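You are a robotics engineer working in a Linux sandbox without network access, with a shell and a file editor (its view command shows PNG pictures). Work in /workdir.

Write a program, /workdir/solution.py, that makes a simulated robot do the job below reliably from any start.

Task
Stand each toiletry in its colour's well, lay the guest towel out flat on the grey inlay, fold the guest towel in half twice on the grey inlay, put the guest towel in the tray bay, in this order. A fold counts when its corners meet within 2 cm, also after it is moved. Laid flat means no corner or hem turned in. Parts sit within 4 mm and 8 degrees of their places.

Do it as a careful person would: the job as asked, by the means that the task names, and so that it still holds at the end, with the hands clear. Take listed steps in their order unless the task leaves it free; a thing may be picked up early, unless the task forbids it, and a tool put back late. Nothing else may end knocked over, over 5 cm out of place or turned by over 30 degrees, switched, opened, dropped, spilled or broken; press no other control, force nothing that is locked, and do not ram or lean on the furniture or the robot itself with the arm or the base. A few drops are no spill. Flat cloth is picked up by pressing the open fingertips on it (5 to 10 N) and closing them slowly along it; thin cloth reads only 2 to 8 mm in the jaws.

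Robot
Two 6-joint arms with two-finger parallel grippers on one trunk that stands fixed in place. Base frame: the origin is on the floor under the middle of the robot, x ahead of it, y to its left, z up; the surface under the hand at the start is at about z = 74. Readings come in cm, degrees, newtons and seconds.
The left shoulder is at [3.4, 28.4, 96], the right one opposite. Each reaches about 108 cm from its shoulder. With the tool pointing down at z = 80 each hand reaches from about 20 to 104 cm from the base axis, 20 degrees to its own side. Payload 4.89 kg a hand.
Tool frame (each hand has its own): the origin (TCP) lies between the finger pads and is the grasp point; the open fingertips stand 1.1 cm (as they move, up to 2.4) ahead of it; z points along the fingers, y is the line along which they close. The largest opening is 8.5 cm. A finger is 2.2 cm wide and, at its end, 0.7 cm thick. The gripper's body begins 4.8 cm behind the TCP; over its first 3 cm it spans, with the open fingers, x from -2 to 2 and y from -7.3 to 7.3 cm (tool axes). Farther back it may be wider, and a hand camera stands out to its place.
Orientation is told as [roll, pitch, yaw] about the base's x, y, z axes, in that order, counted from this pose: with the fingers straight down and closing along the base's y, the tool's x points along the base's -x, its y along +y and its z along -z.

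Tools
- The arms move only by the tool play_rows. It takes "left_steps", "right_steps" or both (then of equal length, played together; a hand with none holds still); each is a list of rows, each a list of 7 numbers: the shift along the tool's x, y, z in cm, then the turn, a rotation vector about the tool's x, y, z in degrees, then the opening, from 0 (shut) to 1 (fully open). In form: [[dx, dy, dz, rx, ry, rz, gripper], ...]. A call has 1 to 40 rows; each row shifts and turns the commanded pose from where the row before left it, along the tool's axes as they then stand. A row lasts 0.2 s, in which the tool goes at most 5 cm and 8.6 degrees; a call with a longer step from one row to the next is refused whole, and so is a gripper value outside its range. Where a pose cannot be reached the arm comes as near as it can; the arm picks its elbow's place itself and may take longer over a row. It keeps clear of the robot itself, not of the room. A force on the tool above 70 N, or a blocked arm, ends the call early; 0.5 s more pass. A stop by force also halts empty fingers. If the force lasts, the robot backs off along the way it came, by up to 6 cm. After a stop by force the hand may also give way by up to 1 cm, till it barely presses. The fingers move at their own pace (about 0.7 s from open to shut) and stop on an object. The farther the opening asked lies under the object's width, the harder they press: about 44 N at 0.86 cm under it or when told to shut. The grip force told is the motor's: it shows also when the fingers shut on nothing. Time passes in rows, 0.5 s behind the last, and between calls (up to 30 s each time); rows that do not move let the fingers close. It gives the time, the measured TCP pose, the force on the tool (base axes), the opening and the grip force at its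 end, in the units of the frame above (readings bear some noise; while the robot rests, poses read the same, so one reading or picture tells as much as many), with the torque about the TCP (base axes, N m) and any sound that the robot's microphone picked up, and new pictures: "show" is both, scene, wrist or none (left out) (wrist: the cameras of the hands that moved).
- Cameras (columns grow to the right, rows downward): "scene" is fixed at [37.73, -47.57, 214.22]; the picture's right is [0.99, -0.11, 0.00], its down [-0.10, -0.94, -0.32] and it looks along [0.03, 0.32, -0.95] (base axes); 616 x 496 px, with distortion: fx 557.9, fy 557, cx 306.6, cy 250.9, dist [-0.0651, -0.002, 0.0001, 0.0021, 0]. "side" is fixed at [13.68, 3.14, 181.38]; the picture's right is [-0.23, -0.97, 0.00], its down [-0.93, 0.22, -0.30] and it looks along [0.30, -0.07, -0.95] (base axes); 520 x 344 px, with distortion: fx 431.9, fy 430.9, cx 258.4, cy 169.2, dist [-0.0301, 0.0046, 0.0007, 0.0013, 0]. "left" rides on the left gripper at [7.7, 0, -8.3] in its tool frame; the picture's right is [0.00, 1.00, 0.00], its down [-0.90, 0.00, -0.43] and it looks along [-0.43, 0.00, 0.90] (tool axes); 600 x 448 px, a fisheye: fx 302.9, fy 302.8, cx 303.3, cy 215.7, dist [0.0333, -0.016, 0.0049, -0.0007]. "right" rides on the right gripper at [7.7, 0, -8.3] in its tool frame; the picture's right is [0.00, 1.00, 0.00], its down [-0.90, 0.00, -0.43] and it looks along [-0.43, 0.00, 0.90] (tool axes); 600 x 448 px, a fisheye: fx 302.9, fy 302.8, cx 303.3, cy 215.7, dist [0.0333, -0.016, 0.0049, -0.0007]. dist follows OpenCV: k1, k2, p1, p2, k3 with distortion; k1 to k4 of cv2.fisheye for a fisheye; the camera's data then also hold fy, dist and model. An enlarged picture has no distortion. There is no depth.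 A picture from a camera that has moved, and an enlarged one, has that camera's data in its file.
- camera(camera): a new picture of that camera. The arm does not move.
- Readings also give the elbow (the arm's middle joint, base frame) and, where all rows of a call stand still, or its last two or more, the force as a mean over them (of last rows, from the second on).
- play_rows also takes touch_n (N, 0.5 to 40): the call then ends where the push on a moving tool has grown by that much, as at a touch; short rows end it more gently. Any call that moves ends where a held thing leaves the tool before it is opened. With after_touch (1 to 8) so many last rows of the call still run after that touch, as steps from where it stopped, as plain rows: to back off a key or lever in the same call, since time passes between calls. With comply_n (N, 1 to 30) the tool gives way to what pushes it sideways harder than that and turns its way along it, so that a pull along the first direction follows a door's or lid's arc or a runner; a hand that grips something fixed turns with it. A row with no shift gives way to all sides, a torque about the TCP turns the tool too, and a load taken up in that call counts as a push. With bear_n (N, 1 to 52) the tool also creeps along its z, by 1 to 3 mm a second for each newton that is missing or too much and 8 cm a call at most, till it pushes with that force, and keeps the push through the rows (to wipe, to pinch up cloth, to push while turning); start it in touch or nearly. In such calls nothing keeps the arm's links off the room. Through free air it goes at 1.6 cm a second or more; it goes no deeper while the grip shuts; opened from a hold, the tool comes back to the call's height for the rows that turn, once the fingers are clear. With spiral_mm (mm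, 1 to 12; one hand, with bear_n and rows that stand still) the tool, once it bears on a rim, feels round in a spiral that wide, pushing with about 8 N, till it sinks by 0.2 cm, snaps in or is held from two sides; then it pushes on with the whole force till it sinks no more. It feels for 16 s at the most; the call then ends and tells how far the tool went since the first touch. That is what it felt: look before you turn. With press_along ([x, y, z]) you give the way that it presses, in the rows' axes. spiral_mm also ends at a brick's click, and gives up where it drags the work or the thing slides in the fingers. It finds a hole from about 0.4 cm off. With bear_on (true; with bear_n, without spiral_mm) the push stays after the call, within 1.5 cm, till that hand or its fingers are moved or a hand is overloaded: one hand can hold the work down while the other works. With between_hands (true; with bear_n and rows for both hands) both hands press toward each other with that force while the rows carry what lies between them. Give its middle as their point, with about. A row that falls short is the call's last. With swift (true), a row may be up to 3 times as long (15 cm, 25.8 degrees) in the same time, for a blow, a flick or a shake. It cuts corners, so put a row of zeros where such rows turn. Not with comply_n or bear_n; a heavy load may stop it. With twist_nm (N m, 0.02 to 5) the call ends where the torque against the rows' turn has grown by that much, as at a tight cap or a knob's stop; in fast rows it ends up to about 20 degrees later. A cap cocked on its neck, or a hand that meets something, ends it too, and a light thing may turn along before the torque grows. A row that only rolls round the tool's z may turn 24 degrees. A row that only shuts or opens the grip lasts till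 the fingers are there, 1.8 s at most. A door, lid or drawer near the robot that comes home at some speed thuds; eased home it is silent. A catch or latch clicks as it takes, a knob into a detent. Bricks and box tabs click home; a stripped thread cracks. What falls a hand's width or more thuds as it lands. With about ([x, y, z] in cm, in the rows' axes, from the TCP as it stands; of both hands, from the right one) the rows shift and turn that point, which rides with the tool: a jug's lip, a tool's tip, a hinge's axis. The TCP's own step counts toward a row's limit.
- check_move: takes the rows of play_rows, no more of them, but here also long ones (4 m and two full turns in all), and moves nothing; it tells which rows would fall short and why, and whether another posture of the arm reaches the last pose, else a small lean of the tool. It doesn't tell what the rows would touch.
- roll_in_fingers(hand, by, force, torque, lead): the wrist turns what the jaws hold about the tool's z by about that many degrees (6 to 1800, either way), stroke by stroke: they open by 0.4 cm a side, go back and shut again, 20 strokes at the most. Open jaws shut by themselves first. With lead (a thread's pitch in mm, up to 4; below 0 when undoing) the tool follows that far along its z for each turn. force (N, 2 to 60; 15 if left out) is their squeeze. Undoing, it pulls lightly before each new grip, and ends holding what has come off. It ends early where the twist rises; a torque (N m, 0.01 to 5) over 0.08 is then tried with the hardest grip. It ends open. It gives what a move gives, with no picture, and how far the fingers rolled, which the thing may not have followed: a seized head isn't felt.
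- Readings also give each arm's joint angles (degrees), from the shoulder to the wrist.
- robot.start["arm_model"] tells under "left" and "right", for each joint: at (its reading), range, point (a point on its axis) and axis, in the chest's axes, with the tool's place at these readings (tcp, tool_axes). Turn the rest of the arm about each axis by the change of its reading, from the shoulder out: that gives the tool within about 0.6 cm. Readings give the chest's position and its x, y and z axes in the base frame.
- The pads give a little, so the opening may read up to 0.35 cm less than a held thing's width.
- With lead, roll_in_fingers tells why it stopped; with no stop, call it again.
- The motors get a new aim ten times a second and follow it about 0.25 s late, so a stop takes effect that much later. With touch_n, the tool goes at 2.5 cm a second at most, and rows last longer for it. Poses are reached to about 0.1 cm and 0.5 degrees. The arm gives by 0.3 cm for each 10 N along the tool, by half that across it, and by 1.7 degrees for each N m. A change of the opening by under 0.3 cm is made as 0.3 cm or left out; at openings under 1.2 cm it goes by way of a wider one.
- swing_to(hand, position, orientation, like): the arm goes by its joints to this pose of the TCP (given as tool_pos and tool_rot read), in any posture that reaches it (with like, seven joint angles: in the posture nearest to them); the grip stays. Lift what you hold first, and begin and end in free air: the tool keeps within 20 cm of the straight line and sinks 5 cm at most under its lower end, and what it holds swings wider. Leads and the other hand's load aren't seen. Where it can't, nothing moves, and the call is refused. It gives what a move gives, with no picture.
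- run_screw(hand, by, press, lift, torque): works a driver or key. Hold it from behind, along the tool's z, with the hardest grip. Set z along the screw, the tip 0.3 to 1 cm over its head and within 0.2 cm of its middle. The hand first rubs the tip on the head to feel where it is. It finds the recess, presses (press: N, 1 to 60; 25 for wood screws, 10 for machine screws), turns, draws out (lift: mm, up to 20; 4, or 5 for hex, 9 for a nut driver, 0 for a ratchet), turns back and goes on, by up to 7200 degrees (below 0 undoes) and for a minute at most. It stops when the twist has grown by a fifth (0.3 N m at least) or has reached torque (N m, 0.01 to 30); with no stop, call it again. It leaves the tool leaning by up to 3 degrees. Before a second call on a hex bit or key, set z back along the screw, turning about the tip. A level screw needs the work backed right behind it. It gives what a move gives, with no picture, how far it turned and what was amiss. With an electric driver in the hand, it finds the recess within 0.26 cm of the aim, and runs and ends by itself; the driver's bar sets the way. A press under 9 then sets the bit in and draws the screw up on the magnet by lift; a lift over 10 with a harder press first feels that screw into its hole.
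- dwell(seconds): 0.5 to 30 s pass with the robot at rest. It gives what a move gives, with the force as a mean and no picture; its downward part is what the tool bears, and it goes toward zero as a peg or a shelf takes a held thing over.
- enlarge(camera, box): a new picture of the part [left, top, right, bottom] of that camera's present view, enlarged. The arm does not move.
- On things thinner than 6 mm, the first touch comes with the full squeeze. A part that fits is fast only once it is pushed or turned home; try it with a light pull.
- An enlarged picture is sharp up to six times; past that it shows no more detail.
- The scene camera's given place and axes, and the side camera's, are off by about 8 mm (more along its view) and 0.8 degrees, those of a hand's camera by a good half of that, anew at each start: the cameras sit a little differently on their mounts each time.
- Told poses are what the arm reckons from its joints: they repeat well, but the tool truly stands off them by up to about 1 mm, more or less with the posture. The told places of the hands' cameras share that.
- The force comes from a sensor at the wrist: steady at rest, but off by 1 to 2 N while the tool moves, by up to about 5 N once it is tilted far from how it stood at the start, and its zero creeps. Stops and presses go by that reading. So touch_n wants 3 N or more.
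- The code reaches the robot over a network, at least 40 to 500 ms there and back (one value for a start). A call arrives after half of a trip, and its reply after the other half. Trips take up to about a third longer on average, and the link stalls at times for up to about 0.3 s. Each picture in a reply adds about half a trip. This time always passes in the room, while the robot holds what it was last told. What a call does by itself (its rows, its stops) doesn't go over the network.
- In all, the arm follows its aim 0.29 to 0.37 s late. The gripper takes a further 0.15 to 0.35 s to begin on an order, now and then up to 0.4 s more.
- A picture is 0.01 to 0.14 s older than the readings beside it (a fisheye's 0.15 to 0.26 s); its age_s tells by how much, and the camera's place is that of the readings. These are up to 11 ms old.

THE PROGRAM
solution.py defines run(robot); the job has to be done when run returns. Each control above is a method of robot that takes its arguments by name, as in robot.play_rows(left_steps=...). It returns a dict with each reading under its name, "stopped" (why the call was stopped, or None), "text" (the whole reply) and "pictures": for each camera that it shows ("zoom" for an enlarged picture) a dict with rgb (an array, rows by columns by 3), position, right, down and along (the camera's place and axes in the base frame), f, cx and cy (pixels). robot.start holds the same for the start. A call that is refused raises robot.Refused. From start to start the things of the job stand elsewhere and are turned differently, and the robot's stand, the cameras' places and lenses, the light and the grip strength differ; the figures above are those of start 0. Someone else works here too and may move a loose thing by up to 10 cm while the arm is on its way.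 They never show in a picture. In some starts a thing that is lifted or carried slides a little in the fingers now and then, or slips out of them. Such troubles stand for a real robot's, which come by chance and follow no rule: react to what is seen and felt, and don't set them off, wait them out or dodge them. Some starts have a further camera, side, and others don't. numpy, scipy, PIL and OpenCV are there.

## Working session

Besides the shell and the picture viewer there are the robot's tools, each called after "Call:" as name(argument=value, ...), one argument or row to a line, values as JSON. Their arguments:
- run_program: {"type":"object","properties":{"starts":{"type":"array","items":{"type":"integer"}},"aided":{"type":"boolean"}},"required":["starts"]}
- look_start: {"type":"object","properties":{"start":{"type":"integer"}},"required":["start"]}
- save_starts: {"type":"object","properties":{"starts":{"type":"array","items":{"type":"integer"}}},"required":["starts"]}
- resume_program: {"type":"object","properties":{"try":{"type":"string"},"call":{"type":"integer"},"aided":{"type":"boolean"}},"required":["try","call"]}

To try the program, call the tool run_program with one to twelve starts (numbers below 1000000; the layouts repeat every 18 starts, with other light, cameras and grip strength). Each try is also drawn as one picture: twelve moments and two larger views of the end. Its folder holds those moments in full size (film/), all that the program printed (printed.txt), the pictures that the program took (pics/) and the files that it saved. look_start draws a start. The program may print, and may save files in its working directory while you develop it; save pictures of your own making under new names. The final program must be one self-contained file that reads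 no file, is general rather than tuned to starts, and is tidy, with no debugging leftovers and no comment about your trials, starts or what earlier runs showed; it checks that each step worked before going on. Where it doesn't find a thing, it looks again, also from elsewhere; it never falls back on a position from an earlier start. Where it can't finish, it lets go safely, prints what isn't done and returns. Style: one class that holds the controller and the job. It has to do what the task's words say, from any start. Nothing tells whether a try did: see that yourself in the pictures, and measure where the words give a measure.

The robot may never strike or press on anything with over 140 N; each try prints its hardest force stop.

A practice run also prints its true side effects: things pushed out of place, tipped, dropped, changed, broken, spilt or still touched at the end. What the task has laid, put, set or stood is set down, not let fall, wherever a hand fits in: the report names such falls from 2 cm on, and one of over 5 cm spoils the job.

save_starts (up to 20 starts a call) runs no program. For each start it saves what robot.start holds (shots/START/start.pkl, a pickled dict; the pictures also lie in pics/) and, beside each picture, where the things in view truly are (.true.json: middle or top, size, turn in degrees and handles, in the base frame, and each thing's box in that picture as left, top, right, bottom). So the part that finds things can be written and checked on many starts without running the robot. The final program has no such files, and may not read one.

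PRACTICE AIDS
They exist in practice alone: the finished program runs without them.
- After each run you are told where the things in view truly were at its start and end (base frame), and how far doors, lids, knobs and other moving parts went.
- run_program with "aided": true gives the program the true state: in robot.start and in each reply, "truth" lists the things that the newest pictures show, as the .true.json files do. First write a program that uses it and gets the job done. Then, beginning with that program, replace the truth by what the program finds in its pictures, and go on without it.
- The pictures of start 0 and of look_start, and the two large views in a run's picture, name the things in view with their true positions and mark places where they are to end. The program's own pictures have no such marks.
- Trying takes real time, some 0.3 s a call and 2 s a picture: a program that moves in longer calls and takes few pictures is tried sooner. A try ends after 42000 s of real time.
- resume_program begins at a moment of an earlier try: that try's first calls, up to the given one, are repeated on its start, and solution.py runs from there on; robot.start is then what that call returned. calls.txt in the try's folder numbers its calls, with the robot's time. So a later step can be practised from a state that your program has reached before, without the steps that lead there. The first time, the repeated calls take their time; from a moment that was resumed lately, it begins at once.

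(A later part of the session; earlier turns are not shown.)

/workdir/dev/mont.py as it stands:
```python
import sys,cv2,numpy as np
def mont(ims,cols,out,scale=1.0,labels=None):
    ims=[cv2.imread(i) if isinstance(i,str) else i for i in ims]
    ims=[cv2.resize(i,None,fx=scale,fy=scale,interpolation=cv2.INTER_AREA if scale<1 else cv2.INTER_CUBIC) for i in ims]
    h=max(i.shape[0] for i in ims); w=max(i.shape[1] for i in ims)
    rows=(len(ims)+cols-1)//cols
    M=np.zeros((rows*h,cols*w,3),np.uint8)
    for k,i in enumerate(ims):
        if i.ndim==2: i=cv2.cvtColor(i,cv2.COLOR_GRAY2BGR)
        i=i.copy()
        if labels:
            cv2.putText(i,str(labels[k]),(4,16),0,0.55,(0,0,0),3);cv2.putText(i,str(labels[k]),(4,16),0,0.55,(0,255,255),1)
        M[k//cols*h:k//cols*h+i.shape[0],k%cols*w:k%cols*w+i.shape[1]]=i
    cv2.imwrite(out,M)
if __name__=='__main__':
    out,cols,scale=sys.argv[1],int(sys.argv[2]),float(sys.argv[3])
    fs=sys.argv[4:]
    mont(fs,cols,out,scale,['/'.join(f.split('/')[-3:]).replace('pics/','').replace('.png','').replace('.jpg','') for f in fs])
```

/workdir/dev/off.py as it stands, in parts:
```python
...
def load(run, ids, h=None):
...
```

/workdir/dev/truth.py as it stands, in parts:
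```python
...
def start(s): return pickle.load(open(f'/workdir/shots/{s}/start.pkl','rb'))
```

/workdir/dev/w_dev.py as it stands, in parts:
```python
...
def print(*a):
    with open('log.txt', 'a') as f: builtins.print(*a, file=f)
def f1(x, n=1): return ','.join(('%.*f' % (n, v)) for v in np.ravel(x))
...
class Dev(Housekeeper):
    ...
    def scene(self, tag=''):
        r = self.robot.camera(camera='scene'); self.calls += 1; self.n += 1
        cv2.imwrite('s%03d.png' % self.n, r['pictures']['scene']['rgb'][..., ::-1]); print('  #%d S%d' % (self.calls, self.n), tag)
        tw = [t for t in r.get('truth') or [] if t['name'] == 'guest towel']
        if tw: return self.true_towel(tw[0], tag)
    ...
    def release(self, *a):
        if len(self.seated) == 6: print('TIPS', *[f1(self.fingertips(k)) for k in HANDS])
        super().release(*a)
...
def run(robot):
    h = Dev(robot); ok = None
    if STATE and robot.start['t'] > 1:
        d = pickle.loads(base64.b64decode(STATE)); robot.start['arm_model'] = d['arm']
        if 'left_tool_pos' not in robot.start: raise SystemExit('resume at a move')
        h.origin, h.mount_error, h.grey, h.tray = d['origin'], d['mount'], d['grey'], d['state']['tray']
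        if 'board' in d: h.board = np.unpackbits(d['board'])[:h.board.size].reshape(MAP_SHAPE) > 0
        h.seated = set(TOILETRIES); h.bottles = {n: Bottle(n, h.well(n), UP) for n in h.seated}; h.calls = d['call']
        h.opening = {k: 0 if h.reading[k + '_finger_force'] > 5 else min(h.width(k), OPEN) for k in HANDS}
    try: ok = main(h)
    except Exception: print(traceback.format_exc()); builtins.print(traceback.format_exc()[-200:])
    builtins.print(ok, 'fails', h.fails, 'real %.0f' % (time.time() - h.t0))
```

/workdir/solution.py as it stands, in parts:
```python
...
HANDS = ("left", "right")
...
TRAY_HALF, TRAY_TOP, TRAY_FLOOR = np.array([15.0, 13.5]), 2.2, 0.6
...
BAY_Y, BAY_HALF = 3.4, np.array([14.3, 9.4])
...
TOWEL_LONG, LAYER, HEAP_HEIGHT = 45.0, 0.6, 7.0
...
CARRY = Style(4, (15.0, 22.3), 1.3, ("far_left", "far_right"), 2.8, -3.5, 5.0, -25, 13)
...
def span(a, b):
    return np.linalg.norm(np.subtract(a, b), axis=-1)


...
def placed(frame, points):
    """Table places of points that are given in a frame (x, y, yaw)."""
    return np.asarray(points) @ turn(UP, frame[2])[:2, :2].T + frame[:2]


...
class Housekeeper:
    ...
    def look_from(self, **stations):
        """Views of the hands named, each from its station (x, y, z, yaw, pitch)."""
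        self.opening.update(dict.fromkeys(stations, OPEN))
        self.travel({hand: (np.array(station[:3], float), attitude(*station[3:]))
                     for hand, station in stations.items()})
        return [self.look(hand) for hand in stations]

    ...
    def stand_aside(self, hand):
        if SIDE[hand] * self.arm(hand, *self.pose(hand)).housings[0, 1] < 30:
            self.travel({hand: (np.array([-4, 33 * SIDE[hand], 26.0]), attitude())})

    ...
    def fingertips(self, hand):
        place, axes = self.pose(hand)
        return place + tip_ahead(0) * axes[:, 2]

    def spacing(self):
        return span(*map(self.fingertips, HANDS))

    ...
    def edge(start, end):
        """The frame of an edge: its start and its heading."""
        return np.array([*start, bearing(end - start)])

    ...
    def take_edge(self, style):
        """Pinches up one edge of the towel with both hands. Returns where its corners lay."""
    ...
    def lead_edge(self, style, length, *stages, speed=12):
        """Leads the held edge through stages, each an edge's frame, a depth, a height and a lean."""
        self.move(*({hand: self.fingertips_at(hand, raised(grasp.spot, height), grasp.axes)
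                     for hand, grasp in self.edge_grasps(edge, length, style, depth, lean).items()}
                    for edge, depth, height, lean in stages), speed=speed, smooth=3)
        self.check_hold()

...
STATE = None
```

```bash
cd /workdir/dev; cat sm.py; cat tv.py; cat ed.py; cat off.py; python3 sm.py 035_start20 | tail -40; ls ../runs | tail -15; nproc
```

```text
"""sm.py RUN[_start] : terse towel summary"""
import sys,glob,re,numpy as np
def cs(l): return np.array([[float(x) for x in m] for m in re.findall(r'(-?[\d.]+),(-?[\d.]+),(-?[\d.]+)',l)[:4]])
f=lambda v:','.join('%.1f'%x for x in v)
for a in sys.argv[1:]:
  for r in sorted(glob.glob('/workdir/runs/'+a.replace('_','_start')+('' if '_' in a else '_*')),key=lambda s:int(s.split('start')[-1])):
    out=[];C=None;V=''
    try: L=open(r+'/log.txt').read().splitlines()
    except OSError: continue
    for l in L:
        if l.startswith('TRUE'): C=cs(l); op=re.search(r'open ([\d.]+)',l)[1]
        m=re.match(r'  #(\d+) V(\d+)',l)
        if m: V=m[2]; call=m[1]
        m=re.match(r'  #(\d+) t\d+ (\S*)>pinch ',l)
        if m: out.append(m[2].split('>')[-1][:3]+':'+''.join(k+w for k,w in re.findall(r' ([LR]) .*? w0?([\d.]+)',l)))
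        if l.startswith('SQUARED') or l.startswith('END'):
            d=''
            if C is not None:
                D=np.linalg.norm(C[:,None,:2]-C[:,:2],axis=-1)
                if D.max()<8:
                    b=np.argmin(C[:,2]+[.01*0]*4); t=np.argmax(C[:,2]); b=3-t; o=[b^1,t^1,t]; d='c2,3,4: '+' '.join(f(C[i,:2]-C[b,:2]) for i in o)+' max %.1f z%.1f'%(D.max(),C[t,2])
                elif max(D[0,1],D[2,3])<8: d='top: '+' '.join(f((p[0]-p[1])[:2]*np.sign(p[0,2]-p[1,2])) for p in sorted((C[:2],C[2:]),key=lambda p:p[0,0]))
                else: d='open '+op+(' z%.1f mid %s'%(C[:,2].max(),f(C[:,:2].mean(0))) if float(op)>.8 else '')
            out.append('\n  #%s V%s %s %s |'%(call,V,l.replace('SQUARED ','').replace('sides ','').replace('False','F').replace('True','T'),d))
        elif re.match(r'[a-z_]+: |\w*Error|CHECK',l): out.append('['+l[:100]+']')
    out=[o for i,o in enumerate(out) if o not in out[max(i-1,0):i]]
    print(r.split('/')[-1],' '.join(out).replace(' has no good hold of the towel',' lost').replace('the ',''))
"""top views: tv.py cols scale RUN:ids[:h] ..."""
from off import *
def tv(run,ids,height=.5,box=(-27,27,-32,32),draw=True):
    h,vs=load(run,ids); h.see_towel(vs,height); rgb,seen=h.top_view(vs,height); im=bgr(rgb*seen[...,None])
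    a,b=np.int32(to_cells([[box[0],box[2]],[box[1],box[3]]])); im=cv2.resize(im[a[0]:b[0],a[1]:b[1]],None,fx=2,fy=2)
    px=lambda p:tuple(np.int32((to_cells(p)-a)*2+1)[::-1].tolist())
    if draw:
      try:
        for c in h.towel_corners(): cv2.line(im,px(c.tip),px(c.tip+2.5*c.inward),(0,160,0) if c.flaw<1 else (255,0,0),2)
        for p in h.outline()[::3]: cv2.circle(im,px(p),0,(0,0,0))
      except RuntimeError: pass
    t=[t for t in vs[-1].truth or [] if t['name']=='guest towel']
    if t:
        for c in t[0]['own_corners']: cv2.circle(im,px(c-h.origin),4,(0,0,0),1)
    return im
if __name__=='__main__':
    ims=[];lab=[]
    for a in sys.argv[3:]:
        p=a.split(':'); ims.append(tv(glob.glob('/workdir/runs/'+p[0].replace('_','_start')+('' if '_' in p[0] else '_*'))[0],[int(i) for i in p[1].split(',')],*map(float,p[2:3]),*([tuple(map(float,p[3].split(',')))] if len(p)>3 else []))); lab.append(':'.join(p[:2]))
    mont(ims,int(sys.argv[1]),'/workdir/view/a.jpg',float(sys.argv[2]),lab)
import glob
def rep(a,b,f=None):
    hits=[g for g in ([f] if f else sorted(glob.glob('/workdir/dev/p[0-9]_*.py'))) if a in open(g).read()]
    assert len(hits)==1 and open(hits[0]).read().count(a)==1,(a,hits)
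    s=open(hits[0]).read().replace(a,b); open(hits[0],'w').write(s)
def method(name,text):
    """replace a whole method (with its decorator) by text"""
    import re
    for g in sorted(glob.glob('/workdir/dev/p[0-9]_*.py')):
        s=open(g).read()
        m=re.search(r'^(    @staticmethod\n)?    def %s\(.*?(?=^\n    (def |@|# ---)|\Z)'%name,s,re.S|re.M)
        if m:
            text=text.lstrip('\n'); open(g,'w').write(s[:m.start()]+text+s[m.end()+(0 if text else 1):]); return
    raise KeyError(name)
import glob, pickle, os, sys, time
sys.path.insert(0,'/workdir/dev')
from mont import mont
exec(''.join(open(f).read() for f in sorted(glob.glob('/workdir/dev/p[0-9]_*.py'))))
np.set_printoptions(precision=2, suppress=True, linewidth=200)
NAMES={'green':'lip balm pot','yellow':'sun lotion flask','purple':'bath salts jar','pink':'hand cream flask','blue':'mouthwash flask','orange':'bath oil flask'}
def load(run, ids, h=None):
    vs=[]
    for i in ids:
        d=pickle.load(open(f'{run}/v{i:03d}.pkl','rb'))
        if 'rgb' not in d['pic']: d['pic']['rgb']=cv2.imdecode(d['png'],1)
        if h is None: h=Housekeeper(SimpleNamespace(start=dict(d['reading'],arm_model=d['arm']))); h.T={}
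        h.reading=d['reading']; h.origin=d['origin']; h.mount_error=d['mount']; h.grey=d['grey']
        for k,x in d.get('state',{}).items(): setattr(h,k,x)
        for t in d['truth'] or []: h.T[t['name']]=t
        v=h.view_of(d['hand'],d['pic']); v.truth=d['truth']; vs.append(v)
    return h,vs
def bgr(rgb,g=170): return np.ascontiguousarray(np.clip(rgb*g,0,255).astype(np.uint8)[...,::-1])
def runs(n): return sorted(glob.glob(f'/workdir/runs/{n:03d}_*'),key=lambda s:int(s.split('start')[-1].split('_')[0]))
032_start6
032_start7
032_start8
033_start7
034_start7
035_start18
035_start19
035_start20
035_start21
035_start22
035_start23
035_start24
035_start25
035_start26
035_start27
2
```

```bash
cd /workdir/dev; python3 sm.py 035 | grep -E "^035|END|c2,3,4" | cut -c1-200; grep -n "" ../runs/035_start20/log.txt | tail -48 | cut -c1-230; cat p1_find.py | sed -n 1,110p
```

```text
035_start18 [advance_a_toiletry: stopped in row 16 (left hand): held thing left tool; commanded pose ] 
  #425 V100 T 15.0,22.6,15.5,22.2 out 0.4 in 0.8 c2,3,4: -0.6,0.2 -1.7,0.0 -0.2,-0.2 max 1.7 z3.0 | tak:L.92R1.12 
  #436 V102 END c2,3,4: 0.2,0.4 0.7,-1.9 0.4,0.3 max 2.4 z3.8 |
035_start19 [advance_a_toiletry: stopped in row 1 (left hand): held thing left tool; commanded pose i] 
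  #318 V89 T 15.3,22.4,14.5,22.9 out 0.4 in 0.4 c2,3,4: -0.5,-1.1 -0.4,0.3 -0.4,-0.4 max 1.4 z2.5 | tak:L1.00R1.00 
  #329 V91 END c2,3,4: 1.1,-1.9 -0.5,-0.9 -0.6,-0.2 max 2.4 z2.8 |
035_start20 [advance_a_toiletry: stopped in row 10 (left hand): held thing left tool; commanded pose ] [advance_a_toiletry: stopped in row 5 (left hand): held thing left tool; commanded pose i] [advan
  #432 V107 T 15.1,22.0,15.1,22.0 out 0.4 in 0.8 c2,3,4: 0.1,0.1 -1.6,0.5 0.3,0.0 max 2.0 z3.1 | tak:L1.75R1.22 
  #443 V109 END c2,3,4: -0.9,-3.3 -0.4,-5.2 -0.3,-4.1 max 5.2 z3.6 |
035_start21 [advance_a_toiletry: green toiletry is not where it was] 
  #343 V91 T 14.9,22.3,15.2,22.9 out 0.6 in 0.4 c2,3,4: 0.2,1.1 -0.7,1.1 0.9,1.4 max 1.7 z2.0 | tak:L1.04R1.16 
  #354 V93 END c2,3,4: -0.5,-1.6 -0.4,-1.8 -1.4,0.2 max 2.2 z2.7 |
035_start22 
  #362 V90 T 14.4,23.1,15.4,23.0 out 0.4 in 1.2 c2,3,4: -0.6,0.5 -0.6,0.0 0.6,-1.2 max 2.1 z2.2 | tak:L1.80R1.08 
  #373 V92 END c2,3,4: -1.6,-1.2 -0.2,-1.8 0.5,-0.3 max 2.3 z2.7 |
035_start23 [advance_a_toiletry: stopped in row 5 (left hand): held thing left tool; commanded pose i] [advance_a_toiletry: green toiletry is not where it was] 
  #378 V100 T 14.6,22.1,14.6,22.9 out 0.6 in 0.6 c2,3,4: -0.7,0.3 -1.4,-0.1 -0.8,-2.6 max 2.9 z3.2 | tak:L1.09R1.27 
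  #389 V102 END c2,3,4: -0.2,-4.1 0.8,-5.0 2.4,-3.4 max 5.1 z3.8 |
035_start24 [advance_a_toiletry: stopped in row 6 (left hand): held thing left tool; commanded pose i] 
  #376 V95 T 14.4,22.2,15.0,22.8 out 0.6 in 0.8 c2,3,4: -0.5,0.8 -1.1,0.1 0.5,-2.4 max 3.4 z2.0 | tak:L.96R1.20 
  #387 V97 END c2,3,4: -1.2,-0.7 0.6,-1.7 2.1,0.1 max 3.4 z2.8 |
035_start25 
  #350 V86 T 15.2,22.3,15.1,22.1 out 0.4 in 0.6 c2,3,4: 0.2,0.9 -0.9,0.7 1.0,1.3 max 2.0 z1.8 | tak:L.99R1.03 
  #361 V88 END c2,3,4: -1.2,-5.0 -1.3,-5.2 -2.0,-3.6 max 5.4 z2.9 |
035_start26 [advance_a_toiletry: stopped in row 6 (right hand): held thing left tool; commanded pose ] [advance_a_toiletry: stopped in row 10 (left hand): held thing left tool; commanded pose ] [advan
  #365 V103 T 15.0,22.1,15.3,22.6 out 0.4 in 0.4 c2,3,4: -0.8,0.0 -0.8,0.3 0.5,0.3 max 1.3 z2.2 | tak:L1.13R1.48 
  #376 V105 END c2,3,4: -0.5,-2.9 -0.6,-4.0 -1.3,-2.0 max 4.0 z3.7 |
035_start27 
  #397 V88 T 15.6,22.2,14.2,21.7 out 0.4 in 0.4 c2,3,4: -0.5,-0.2 -0.4,-0.7 -0.2,-0.4 max 0.8 z2.0 | tak:L1.80R1.15 
  #408 V90 END c2,3,4: 0.5,-2.1 1.3,-2.0 1.0,-1.7 max 2.4 z2.3 |
540:  #412 V99 left fold_and_stow>fold
541:TRUE  -17.3,20.3,0.3 | -15.9,2.6,18.8 | 12.1,2.9,17.6 | 12.3,21.0,0.3 top 18.8 open 0.55 
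542:  #413 V100 right fold_and_stow>fold
543:TRUE  -17.3,20.3,0.3 | -15.9,2.6,18.8 | 12.1,2.9,17.7 | 12.3,21.0,0.3 top 18.8 open 0.55 
544:SEEN area 772 -17.0,-3.6 48 f0.2 s0.0 | 13.1,-3.3 119 f3.2 s-0.9 | 19.7,6.0 -121 f2.5 s0.0 | 11.9,21.2 -136 f0.2 s0.9 | -17.2,20.6 -45 f0.5 s-0.8
545:  #414 t1065 fold_and_stow>fold>lead_edge L -16.5,17.9,4.0/-0,-0,1 F0,-0,0 w0.30/23 R 10.3,18.5,4.0/-0,-1,1 F-0,-1,1 w0.30/23 
546:TIPS -16.5,17.9,1.6 10.4,18.5,1.6
547:  #415 t1067 fold>release>grip L -16.5,17.9,4.0/-0,-0,1 F0,-0,-0 w2.47/0 R 10.4,18.5,4.0/-0,-0,1 F-0,0,0 w2.47/0 
548:  #416 t1070 fold_and_stow>fold>release L -16.8,22.9,11.0/-0,-0,1 F0,0,-0 w2.47/0 R 10.1,23.5,10.9/-0,-0,1 F-0,1,-0 w2.47/0 
549:  #417 t1076 inspect_towel>look_from>travel L 0.0,13.0,31.0/2,-0,-90 F0,-0,-0 w8.51/0 R -0.1,-13.0,30.9/-2,-0,90 F-1,0,0 w8.47/0 
550:  #418 V101 left take_edge>inspect_towel>look_from
551:TRUE  -17.3,20.3,0.3 | -17.2,20.4,1.4 | 11.4,21.3,0.9 | 12.3,21.1,0.3 top 2.0 open 0.5 
552:  #419 V102 right take_edge>inspect_towel>look_from
553:SEEN area 640 -17.6,-0.6 45 f0.5 s0.0 | 12.8,0.1 137 f0.4 s0.0 | 12.0,21.3 -135 f0.4 s0.9 | -17.3,20.5 -44 f0.3 s-0.9
554:SQUARED True sides 30.4,21.2,29.3,21.1 out 0.2 in 0.4
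555:  #420 t1085 take_edge>pinch>travel L 11.5,19.4,4.2/-0,10,-88 F1,-1,-0 w4.64/0 R 12.3,1.8,4.1/-1,10,-88 F-0,1,0 w4.60/0 
556:  #421 t1091 fold>take_edge>pinch L 9.2,19.3,2.8/-1,10,-88 F3,0,10 w0.76/20 R 9.9,1.8,2.8/-0,10,-88 F1,0,9 w0.72/21 
557:  #422 t1094 fold_and_stow>fold>lead_edge L -5.9,19.1,12.6/-0,-11,-90 F0,0,-1 w0.68/17 R -5.7,1.5,12.6/-0,-11,-90 F-0,-0,1 w0.72/20 
558:  #423 V103 left fold_and_stow>fold
559:TRUE  -16.9,20.6,0.3 | -16.8,20.7,1.4 | -5.8,21.0,12.9 | -5.3,20.7,10.2 top 12.9 open 0.29 
560:  #424 V104 right fold_and_stow>fold
561:SEEN area 393 -17.3,-0.8 42 f0.3 s0.0 | -3.9,-8.6 90 f3.3 s0.0 | -0.2,21.0 -140 f0.5 s0.7 | -16.9,20.7 -42 f0.4 s-0.9
562:  #425 t1099 fold_and_stow>fold>lead_edge L -15.3,18.9,4.8/-0,-25,-91 F0,1,0 w0.68/17 R -15.6,1.4,4.8/-0,-25,-91 F-0,-0,1 w0.72/20 
563:TIPS -14.2,18.9,2.6 -14.5,1.4,2.6
564:  #426 t1101 fold>release>grip L -15.3,18.9,4.8/-0,-25,-91 F-0,1,-0 w2.47/0 R -15.5,1.4,4.8/-0,-25,-91 F-1,-1,1 w2.51/0 
565:  #427 t1103 fold_and_stow>fold>release L -20.2,18.9,11.7/-0,-25,-91 F-0,1,-1 w2.47/0 R -20.5,1.4,11.8/-0,-25,-91 F-0,-1,1 w2.51/0 
566:  #428 t1111 stow>look_from>travel R -1.2,-48.0,20.1/-24,0,90 F-2,1,2 w8.51/0 
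567:  #429 V105 right fold_and_stow>stow>look_from
568:TRUE  -16.9,20.6,0.3 | -16.8,20.7,0.9 | -18.5,21.1,1.6 | -16.6,20.6,3.1 top 3.6 open 0.26 
569:  #430 t1117 inspect_towel>look_from>travel L -0.1,12.9,31.1/2,-0,-90 F0,0,-0 w8.51/0 R -0.2,-13.0,31.1/-2,-0,90 F-1,-0,1 w8.51/0 
570:  #431 V106 left take_edge>inspect_towel>look_from
571:  #432 V107 right take_edge>inspect_towel>look_from
572:SEEN area 344 -18.4,-0.7 39 f1.2 s0.0 | -3.3,-1.0 134 f0.1 s0.0 | -3.1,21.0 -137 f0.1 s0.9 | -18.2,21.2 -44 f0.4 s-0.7
573:SQUARED True sides 15.1,22.0,15.1,22.0 out 0.4 in 0.8
574:  #433 t1126 take_edge>pinch>travel L -3.4,18.7,4.5/-13,25,-88 F2,-1,-0 w5.05/0 R -3.6,1.2,4.4/14,25,-93 F0,1,0 w5.02/0 
575:  #434 t1132 stow>take_edge>pinch L -5.6,18.4,3.1/-14,25,-88 F4,-3,10 w1.75/23 R -5.6,1.6,3.0/13,24,-93 F3,1,12 w1.22/21 
576:  #435 t1142 fold_and_stow>stow>lead_edge L -10.1,-39.6,21.0/-24,-13,2 F0,1,-0 w1.18/19 R 6.7,-40.0,21.2/-24,14,-4 F-2,1,1 w0.99/15 
577:  #436 t1146 fold_and_stow>stow>lead_edge L -9.6,-32.0,5.0/-25,-13,2 F-1,0,0 w1.18/19 R 6.8,-32.2,5.0/-24,14,-4 F-2,0,1 w0.99/16 
578:TIPS -9.1,-33.0,2.8 6.3,-33.2,2.8
579:  #437 t1149 stow>release>grip L -9.6,-32.0,5.0/-25,-13,2 F-1,0,0 w5.05/0 R 6.8,-32.2,5.0/-24,14,-4 F-2,0,2 w5.05/0 
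580:  #438 t1152 fold_and_stow>stow>release L -9.6,-29.5,12.0/-25,-13,2 F-0,1,0 w5.05/0 R 6.9,-29.7,12.0/-24,14,-4 F-1,1,1 w5.05/0 
581:  #439 t1157 stand_aside>travel L -4.2,33.1,25.9/-0,0,0 F1,-1,-1 w5.05/0 
582:  #440 t1160 look_from>travel R -1.0,-38.0,25.0/-0,20,0 F-1,1,0 w8.51/0 
583:  #441 V108 right look_from
584:TRUE  -12.2,-39.1,0.9 | -13.1,-42.4,1.8 | -12.6,-44.3,1.7 | -12.5,-43.2,3.6 top 4.9 open 0.24 
585:  #442 t1166 look_from>travel R -1.0,-48.0,20.0/-24,-0,90 F-2,0,2 w8.51/0 
586:  #443 V109 right look_from
587:END

    # ---------------------------------------------------------------- finding things

    def find_board(self, views):
        rgb, seen = self.top_view(views, BOARD_TOP)
        dark = (seen & (rgb.max(axis=-1) < 0.62) & (tint(rgb)[1] < 0.2) & ~grown(self.towel, 1)
                & (self.map_points[..., 0] > FRONT_EDGE) & (np.abs(self.map_points[..., 1] - 30) < 22))
        points = self.map_points[largest_part(grown(grown(dark, -0.9), 0.9))].astype(np.float32)
        if len(points) * CELL ** 2 > 120:
            self.board = map_polygon(cv2.boxPoints(cv2.minAreaRect(points)))

    def well(self, name):
        """The middle of a well's floor."""
        return raised(placed(self.tray, [WELL_X[name], WELL_Y]), TRAY_FLOOR)

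    def find_tray(self, view):
        """Finds the tray by its row of colour tags, then finely by the rims of tags and wells."""
        pixels = self.project(view, raised(self.map_points, TRAY_TOP))
        spots = {}
        for name in TOILETRIES:
            colour = sample(view.colours[name], pixels)
            spots[name] = cv2.blur(colour, (11, 9)) - cv2.blur(colour, (21, 21))
        middles = np.mgrid[-14:14:0.4, -52:-26:0.4].reshape(2, -1).T
        yaws = np.arange(-40, 41, 2)
        match = np.array([np.mean([
            map_value(spots[name], middles + placed([0, 0, yaw], [WELL_X[name], TAG_Y]))
            for name in TOILETRIES], axis=0) for yaw in yaws])
        if match.max() < 0.15:
            return False
        row, column = np.unravel_index(match.argmax(), match.shape)
        coarse = np.array([*middles[column], yaws[row]])

        rims, normals = [], []
        for name, kind in TOILETRIES.items():
            if name not in self.seated:
                rims += list([WELL_X[name], WELL_Y] + (kind.radius + WELL_PLAY) * CIRCLE)
                normals += list(CIRCLE)
            for normal, along in product(CIRCLE[::6], (-0.6, 0, 0.6)):
                rims.append([WELL_X[name], TAG_Y] + (normal + along * normal[::-1]) * TAG_HALF)
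                normals.append(normal)
        sides = rims + np.multiply.outer([-0.1, 0.1], normals)
        image = np.log(cv2.GaussianBlur(view.rgb, (0, 0), 0.8))

        def dullness(tray):
            inner, outer = sample(image, self.project(view, raised(placed(tray, sides), TRAY_TOP)))
            return -np.tanh(2 * span(inner, outer)).mean()

        nudges = product(np.arange(-0.4, 0.41, 0.2), np.arange(-0.4, 0.41, 0.2), (-1.2, 0, 1.2))
        start = min((coarse + nudge for nudge in nudges), key=dullness)
        self.tray = descend(dullness, start, [0.1, 0.1, 0.5])
        return True

    @staticmethod
    def bottle_rings(bottle):
        """The two end circles of a bottle's body, label, shoulder and cap."""
        kind = TOILETRIES[bottle.name]
        shoulder = kind.height - CAP_HEIGHT
        levels = np.array([0, *(shoulder - LABEL_BELOW_SHOULDER), shoulder, kind.height])
        across = unit(np.cross(bottle.axis, [0.48, 0.6, 0.64]))
        circle = kind.radius * CIRCLE @ [across, np.cross(bottle.axis, across)]
        return (bottle.foot + np.c_[levels[:-1], levels[1:]][..., None, None] * bottle.axis
                + np.array([1, 1, 1, CAP_SHARE])[:, None, None, None] * circle)

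    @staticmethod
    def middle(bottle):
        return bottle.foot + bottle.axis * (TOILETRIES[bottle.name].height - CAP_HEIGHT) / 2

    def patches(self, views, name, point):
        """What the views show around a point: a bottle's colour, white, and other bottles."""
        kind, found = TOILETRIES[name], []
        for view in views:
            pixel, distance = self.project(view, point), span(view.place, point)
            if sample(view.free, pixel[None])[0] < 0.5:
                continue
            scale = 12 * view.picture["f"] / distance / PATCH
            corner = pixel - scale * PATCH / 2
            pixels = corner + scale * np.indices((PATCH, PATCH)).T
            rgb, colour = sample(view.rgb, pixels), sample(view.colours[name], pixels)
            hue, strength = tint(rgb)
            glare = ((np.abs(wrap(hue - kind.colour.hue)) < 30) & (rgb.max(axis=-1) > 1)
                     | (sample(view.picture["rgb"], pixels).max(axis=-1) > 248))
            doubt = np.maximum(sample(sum(view.colours.values()), pixels), 0.75 * glare)
            weight = sample(view.free, pixels) * scale * (1 - 0.8 * np.clip(doubt - colour, 0, 1))
            white = np.clip(2.2 - 10 * strength, 0, 1) * np.clip(1.4 * rgb[..., 1] - 0.7, 0, 1)
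            found.append(SimpleNamespace(
                view=view, corner=corner, scale=scale, colour=colour, white=white, weight=weight,
                gains=[weight * (2 * colour - 0.8), weight * (0.5 * white - 0.3 - 0.3 * colour)]))
        return found

    def sketch(self, patch, rings):
        """A bottle as a patch would show it: body, label, shoulder and cap as 1 to 4."""
        outlines = (self.project(patch.view, rings).reshape(4, -1, 2) - patch.corner) / patch.scale
        outlines += 0.5 * unit(outlines.mean(axis=1, keepdims=True) - outlines)
        canvas = np.zeros((PATCH, PATCH), np.uint8)
        for part in np.argsort(-span(rings.mean(axis=(1, 2)), patch.view.place)):
            hull = cv2.convexHull(np.rint(16 * outlines[part]).astype(np.int32))
            cv2.fillConvexPoly(canvas, hull, int(1 + part), shift=4)
        return canvas

    def gain(self, patches, bottle):
        rings = self.bottle_rings(bottle)
        total = 0.0
        for patch in patches:
            canvas = self.sketch(patch, rings)
            total += np.where(canvas & 1, *patch.gains)[canvas > 0].sum()
        return total

    def agreement(self, patches, bottle):
        """From 0 to 1, how far a bottle's colour and its white cap are just where they should be."""
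        both, either, white, cap = 0.0, 1e-6, 1e-6, 1e-6
```

```bash
cd /workdir/dev; cat > mk.sh <<'EOF'
#!/bin/bash
# mk.sh X [RUN ...]: RUN = run prefixes whose calibrations are embedded for resume_program (resume at a move call)
cd /workdir; cat dev/p[0-9]_*.py dev/w_dev.py dev/w_$1.py > solution.py; shift
python3 - "$@" <<'PY' >> solution.py
import sys,pickle,glob,base64,re,zlib
S=[]
for a in sys.argv[1:]:
  for r in glob.glob('/workdir/runs/%s*'%a):
    d=pickle.load(open(sorted(glob.glob(r+'/v*.pkl'))[-1],'rb'))
    d={k:d[k] for k in ('origin','mount','grey','state','arm','board') if k in d}; d['run']=r.split('/')[-1]
    d['moves']=[(int(c),int(t),h,[float(x) for x in p.split(',')]) for c,t,h,p in re.findall(r'#(\d+) t(\d+) \S+ ([LR]) ([-\d.,]+)/',open(r+'/log.txt').read())]
    S.append(d)
print('STATE =',base64.b64encode(zlib.compress(pickle.dumps(S))) if S else None)
PY
python3 -c "import solution"; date
EOF
python3 - <<'EOF'
s=open('w_dev.py').read()
s=s.replace("""        d = pickle.loads(base64.b64decode(STATE)); robot.start['arm_model'] = d['arm']
        if 'left_tool_pos' not in robot.start: raise SystemExit('resume at a move')
""","""        if 'left_tool_pos' not in robot.start: raise SystemExit('resume at a move')
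        import zlib
        _, call, d = min(((abs(t - robot.start['t']) + 5 * span(robot.start[{'L': 'left', 'R': 'right'}[k] + '_tool_pos'] - d['origin'], p), c, d) for d in pickle.loads(zlib.decompress(base64.b64decode(STATE))) for c, t, k, p in d['moves']), key=lambda x: x[0])
        robot.start['arm_model'] = d['arm']; d['call'] = call; h.source = d['run']; print('RESUMED', d['run'], call, _)
""")
open('w_dev.py','w').write(s)
EOF
cat > w_c.py <<'EOF'
def rel(h, tag):
    C = h.scene(tag); T = h.fingertips('left'); o = np.argsort(-C[:, 1]) if not hasattr(h, 'order') else h.order
    print('CHECK', tag, 'tips', f1(T[1:]), 'c1..4', ' | '.join(f1(c) for c in C[o]))
def main(h):
    style = CARRY
    C = h.scene('before'); b = np.argmin(C[:, 2]); t = 3 - b; h.order = [b, b ^ 1, t ^ 1, t]
    print('CHECK before', ' | '.join(f1(c - C[b]) for c in C[h.order]))
    quad = h.take_edge(style)
    length = h.spacing() - 0.2
    width = (span(quad.far_left, quad.near_left) + span(quad.far_right, quad.near_right)) / 2
    hanging = width + style.depth
    print('CHECK width %.1f w %.2f %.2f' % (width, h.width('left'), h.width('right')))
    rel(h, 'pinched')
    source = h.edge(quad.far_left, quad.far_right)
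    bay = np.array([*placed(h.tray, [-TOWEL_LONG / 4, BAY_Y]), h.tray[2]])
    h.lead_edge(style, length, (source, style.depth - 2, 6, style.lean),
                *((source + share * (bay - source), -3, hanging + 8, style.lean) for share in np.linspace(0, 1, 7)))
    rel(h, 'hang')
    for depth, height in ((-7.5, hanging + 3.6), (-3.5, hanging + 1.6), (0.5, hanging - 2), (3.5, 5.5), (5.3, 2.2)):
        h.lead_edge(style, length, (bay, depth, TRAY_FLOOR + height, style.lean), speed=6)
        rel(h, 'lay')
    h.release(HANDS, style.opening, (0, 2.5)); C = h.scene('end')
    print('CHECK end', ' | '.join(f1(c - C[b]) for c in C[h.order]))
    h.stand_aside('left'); h.look_from(right=(-1, -38, 25, 0, 20))
EOF
cat ck.sh; ./mk.sh c 035; grep -n "42[89]\|43[0-2]" ../runs/035_start20/calls.txt | cut -c1-100 | tail -6
```

```text
grep "^CHECK" /workdir/runs/$1*/log.txt | sed 's/CHECK //; s/flaw /f/; s/0\././g' | nl -w2 -s' ' | sort -s -b -k2,5 | paste - - ; grep "^[a-z_]*: " /workdir/runs/$1*/log.txt | cut -c1-70| sort | uniq -c; date
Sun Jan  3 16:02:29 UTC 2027
163:163 432.4 s play_rows
428:428 1111.2 s play_rows
429:429 1111.6 s camera
430:430 1116.8 s play_rows
431:431 1117.2 s camera
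432:432 1118.0 s camera
```

Call:
resume_program(
  try="035_start20",
  call=430,
  aided=true,
)

```text
start 20: the program ran to its end; ended at 1175 s after 25 calls; force stops 0; side effects: none; picture: runs/036_start20/film.png
truly, at the start (base frame, cm): bath oil flask middle [56.0, 27.8, 78.7], turned -174.0 degrees; mouthwash flask middle [67.4, 32.8, 78.4], turned -118.0 degrees; hand cream flask middle [39.6, 27.2, 78.3], turned -12.0 degrees; bath salts jar middle [56.2, 39.4, 75.8], turned 8.0 degrees; sun lotion flask middle [50.9, 25.7, 78.5], turned 34.0 degrees; lip balm pot middle [51.3, 33.1, 77.3], turned 25.0 degrees; guest towel middle [54.6, 2.7, 76.2], its own corners [[50.7, 2.4, 74.3], [63.6, -4.8, 74.3], [65.9, 8.3, 74.3], [38.7, 3.6, 74.3]], 26% lying open; grey inlay top [56.0, -1.0, 74.0], turned -90.0 degrees; tray bay top [55.0, -38.1, 74.6], turned -90.0 degrees; work board middle [53.8, 28.8, 74.4], turned -86.0 degrees; bath tray middle [55.0, -41.5, 75.1], turned -90.0 degrees; letter box door of flat 7 middle [66.2, -64.6, 100.7], turned to 0.0 degrees (shut 0.0, open 88.0); letter flap of flat 7 middle [66.2, -64.6, 104.0], turned to -0.0 degrees (shut 0.0, open 80.0); letter box lock of flat 7 middle [56.2, -66.0, 99.0], turned to 0.0 degrees (shut 0.0, open 90.0); letter box door of flat 5 middle [66.2, -64.6, 113.2], turned to 0.0 degrees (shut 0.0, open 88.0); letter box lock of flat 5 middle [56.2, -66.0, 111.5], turned to 0.0 degrees (shut 0.0, open 90.0)
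truly, at the end (base frame, cm): bath oil flask middle [67.2, -49.9, 78.4], turned 157.0 degrees; mouthwash flask middle [62.5, -50.0, 78.1], turned 140.0 degrees; hand cream flask middle [57.5, -50.0, 78.0], turned -103.0 degrees; bath salts jar middle [52.5, -50.0, 77.4], turned 4.0 degrees; sun lotion flask middle [47.7, -50.0, 78.2], turned -42.0 degrees; lip balm pot middle [42.8, -50.1, 77.0], turned -73.0 degrees; guest towel middle [54.4, -36.6, 76.0], its own corners [[43.8, -40.2, 74.9], [43.5, -42.2, 75.8], [43.7, -43.8, 76.1], [43.7, -41.4, 78.3]], 25% lying open; grey inlay top [56.0, -1.0, 74.0], turned -90.0 degrees; tray bay top [55.0, -38.1, 74.6], turned -90.0 degrees; bath tray middle [55.0, -41.5, 75.1], turned -90.0 degrees; work board middle [53.8, 28.8, 74.4], turned -86.0 degrees; letter box lock of flat 7 middle [56.2, -66.0, 99.0], turned to 0.0 degrees (shut 0.0, open 90.0); letter box door of flat 7 middle [66.2, -64.6, 100.7], turned to 0.0 degrees (shut 0.0, open 88.0); letter flap of flat 7 middle [66.2, -64.6, 104.0], turned to -0.0 degrees (shut 0.0, open 80.0); letter box lock of flat 5 middle [56.2, -66.0, 111.5], turned to 0.0 degrees (shut 0.0, open 90.0); letter box door of flat 8 middle [39.2, -64.6, 100.7], turned to 0.0 degrees (shut 0.0, open 88.0)
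truly, parts that move: letter box door of flat 7 turns from 0 (shut) to 88 (open) degrees: 0 at the start, 0 to 0 on the way, 0 at the end; letter flap of flat 7 turns from 0 (shut) to 80 (open) degrees: -0 at the start, -0 to -0 on the way, -0 at the end; letter box lock of flat 7 turns from 0 (shut) to 90 (open) degrees: 0 at the start, 0 to 0 on the way, 0 at the end; letter box door of flat 5 turns from 0 (shut) to 88 (open) degrees: 0 at the start, 0 to 0 on the way, 0 at the end; letter box lock of flat 5 turns from 0 (shut) to 90 (open) degrees: 0 at the start, 0 to 0 on the way, 0 at the end; letter box door of flat 8 turns from 0 (shut) to 88 (open) degrees: 0 at the start, 0 to 0 on the way, 0 at the end; letter flap of flat 8 turns from 0 (shut) to 80 (open) degrees: -0 at the start, -0 to -0 on the way, -0 at the end; letter box door of flat 6 turns from 0 (shut) to 88 (open) degrees: 0 at the start, 0 to 0 on the way, 0 at the end
None fails 0 real 4462
```

Call:
resume_program(
  try="035_start25",
  call=348,
  aided=true,
)

```text
start 25: the program ran to its end; ended at 883 s after 25 calls; force stops 0; side effects: none; picture: runs/037_start25/film.png
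truly, at the start (base frame, cm): bath oil flask middle [58.3, 28.8, 78.7], turned 75.0 degrees; mouthwash flask middle [70.1, 34.3, 78.4], turned 103.0 degrees; hand cream flask middle [37.8, 25.7, 75.3], turned 96.0 degrees; bath salts jar middle [70.5, 25.0, 77.7], turned -80.0 degrees; sun lotion flask middle [61.1, 23.5, 78.5], turned -70.0 degrees; lip balm pot middle [45.0, 35.0, 75.5], turned -174.0 degrees; guest towel middle [61.9, 4.5, 76.3], its own corners [[57.8, 4.7, 74.3], [69.3, -4.7, 74.3], [73.8, 8.1, 74.3], [46.2, 7.2, 74.3]], 26% lying open; grey inlay top [56.0, -1.0, 74.0], turned -90.0 degrees; tray bay top [55.0, -38.1, 74.6], turned -90.0 degrees; work board middle [56.1, 28.0, 74.4], turned -84.0 degrees; letter flap of flat 7 middle [66.2, -64.6, 104.0], turned to -0.0 degrees (shut 0.0, open 80.0); bath tray middle [55.0, -41.5, 75.1], turned -90.0 degrees; letter box door of flat 7 middle [66.2, -64.6, 100.7], turned to 0.0 degrees (shut 0.0, open 88.0); letter box door of flat 5 middle [66.2, -64.6, 113.2], turned to 0.0 degrees (shut 0.0, open 88.0); letter flap of flat 5 middle [66.2, -64.6, 116.5], turned to -0.0 degrees (shut 0.0, open 80.0); letter box lock of flat 7 middle [56.2, -66.0, 99.0], turned to 0.0 degrees (shut 0.0, open 90.0)
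truly, at the end (base frame, cm): bath oil flask middle [67.3, -50.2, 78.4], turned -46.0 degrees; mouthwash flask middle [62.5, -50.2, 78.1], turned -18.0 degrees; hand cream flask middle [57.6, -50.2, 78.0], turned 4.0 degrees; bath salts jar middle [52.7, -50.2, 77.4], turned -171.0 degrees; sun lotion flask middle [47.8, -50.2, 78.2], turned -149.0 degrees; lip balm pot middle [42.9, -50.2, 77.0], turned -124.0 degrees; guest towel middle [54.4, -37.9, 75.9], its own corners [[42.8, -42.6, 77.0], [43.7, -44.8, 77.1], [44.3, -45.9, 75.2], [44.8, -43.0, 74.9]], 27% lying open; grey inlay top [56.0, -1.0, 74.0], turned -90.0 degrees; tray bay top [55.0, -38.2, 74.6], turned -90.0 degrees; bath tray middle [55.0, -41.6, 75.1], turned -90.0 degrees; work board middle [56.1, 28.0, 74.4], turned -84.0 degrees; letter box lock of flat 7 middle [56.2, -66.0, 99.0], turned to 0.0 degrees (shut 0.0, open 90.0); letter box door of flat 7 middle [66.2, -64.6, 100.7], turned to 0.0 degrees (shut 0.0, open 88.0); letter flap of flat 7 middle [66.2, -64.6, 104.0], turned to -0.0 degrees (shut 0.0, open 80.0); letter box lock of flat 5 middle [56.2, -66.0, 111.5], turned to 0.0 degrees (shut 0.0, open 90.0); letter box door of flat 8 middle [39.2, -64.6, 100.7], turned to 0.0 degrees (shut 0.0, open 88.0)
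truly, parts that move: letter flap of flat 7 turns from 0 (shut) to 80 (open) degrees: -0 at the start, -0 to -0 on the way, -0 at the end; letter box door of flat 7 turns from 0 (shut) to 88 (open) degrees: 0 at the start, 0 to 0 on the way, 0 at the end; letter box door of flat 5 turns from 0 (shut) to 88 (open) degrees: 0 at the start, 0 to 0 on the way, 0 at the end; letter flap of flat 5 turns from 0 (shut) to 80 (open) degrees: -0 at the start, -0 to -0 on the way, -0 at the end; letter box lock of flat 7 turns from 0 (shut) to 90 (open) degrees: 0 at the start, 0 to 0 on the way, 0 at the end; letter box door of flat 8 turns from 0 (shut) to 88 (open) degrees: 0 at the start, 0 to 0 on the way, 0 at the end; letter flap of flat 8 turns from 0 (shut) to 80 (open) degrees: -0 at the start, -0 to -0 on the way, -0 at the end; letter box lock of flat 5 turns from 0 (shut) to 90 (open) degrees: 0 at the start, 0 to 0 on the way, 0 at the end
None fails 0 real 2887
```

```bash
cd /workdir; ls -ld --time-style=full-iso runs/03[6-9]*; grep -hE "^(CHECK|RESUMED|[a-z_]+: |.*Error)" runs/03[67]*/log.txt
```

```text
drwxr-xr-x 4 agent agent 4096 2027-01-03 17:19:17.097825360 +0000 runs/036_start20
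drwxr-xr-x 4 agent agent 4096 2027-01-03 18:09:21.537690434 +0000 runs/037_start25
RESUMED 035_start20 430 0.5403324655158686
CHECK before 0.0,0.0,0.0 | 0.1,0.1,0.6 | -1.6,0.5,1.3 | 0.3,0.0,2.8
CHECK width 15.1 w 1.06 1.03
CHECK pinched tips 17.9,0.9 c1..4 -16.9,20.7,0.3 | -16.8,20.9,0.9 | -18.3,21.4,1.6 | -16.1,20.9,3.1
CHECK hang tips -40.0,18.9 c1..4 -11.8,-37.5,6.5 | -11.7,-39.8,7.8 | -12.1,-42.8,7.3 | -11.9,-43.8,10.1
CHECK lay tips -44.5,15.8 c1..4 -12.2,-42.0,3.6 | -12.1,-44.4,4.9 | -12.2,-47.6,4.4 | -12.1,-48.4,7.2
CHECK lay tips -40.5,13.9 c1..4 -12.1,-38.4,1.6 | -11.8,-40.6,2.9 | -12.1,-43.6,2.5 | -12.2,-44.5,5.4
CHECK lay tips -36.5,10.2 c1..4 -12.2,-38.6,0.9 | -12.5,-40.8,1.3 | -12.4,-42.5,1.2 | -12.3,-41.2,2.8
CHECK lay tips -33.5,6.1 c1..4 -12.2,-38.6,0.9 | -12.6,-40.6,2.0 | -12.5,-42.2,2.4 | -12.3,-39.6,4.4
CHECK lay tips -31.8,2.8 c1..4 -12.2,-38.6,0.9 | -12.6,-40.7,1.8 | -12.5,-42.2,2.1 | -12.4,-39.9,4.3
CHECK end 0.0,0.0,0.0 | -0.3,-2.0,0.9 | -0.1,-3.6,1.2 | -0.1,-1.2,3.4
RESUMED 035_start25 348 0.5403995135648786
CHECK before 0.0,0.0,0.0 | 0.2,0.9,0.6 | -0.9,0.7,1.3 | 1.0,1.3,1.5
CHECK width 15.2 w 1.03 1.08
CHECK pinched tips 18.0,0.9 c1..4 -16.3,20.7,0.3 | -16.1,21.6,0.9 | -17.0,21.5,1.7 | -15.2,22.0,1.8
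CHECK hang tips -40.4,19.5 c1..4 -11.7,-38.8,5.2 | -12.0,-42.1,6.2 | -12.9,-42.4,7.9 | -13.7,-42.4,10.4
CHECK lay tips -44.9,15.9 c1..4 -11.2,-43.4,1.7 | -11.5,-46.9,2.7 | -12.2,-47.2,4.2 | -13.2,-47.1,6.8
CHECK lay tips -41.0,13.9 c1..4 -11.3,-41.7,0.9 | -11.7,-44.8,1.1 | -12.3,-44.9,2.7 | -13.2,-44.5,5.0
CHECK lay tips -37.0,10.4 c1..4 -11.3,-41.7,0.9 | -11.7,-44.8,1.0 | -12.3,-44.0,2.3 | -13.3,-42.0,2.9
CHECK lay tips -33.9,6.1 c1..4 -11.3,-41.7,0.9 | -11.7,-44.8,1.3 | -12.3,-43.6,3.1 | -13.3,-41.5,2.9
CHECK lay tips -32.1,2.8 c1..4 -11.3,-41.7,0.9 | -11.7,-44.7,1.2 | -12.3,-43.5,2.9 | -13.2,-41.3,3.0
CHECK end 0.0,0.0,0.0 | -0.5,-2.9,0.3 | -1.1,-1.8,2.2 | -2.0,0.4,2.1
```

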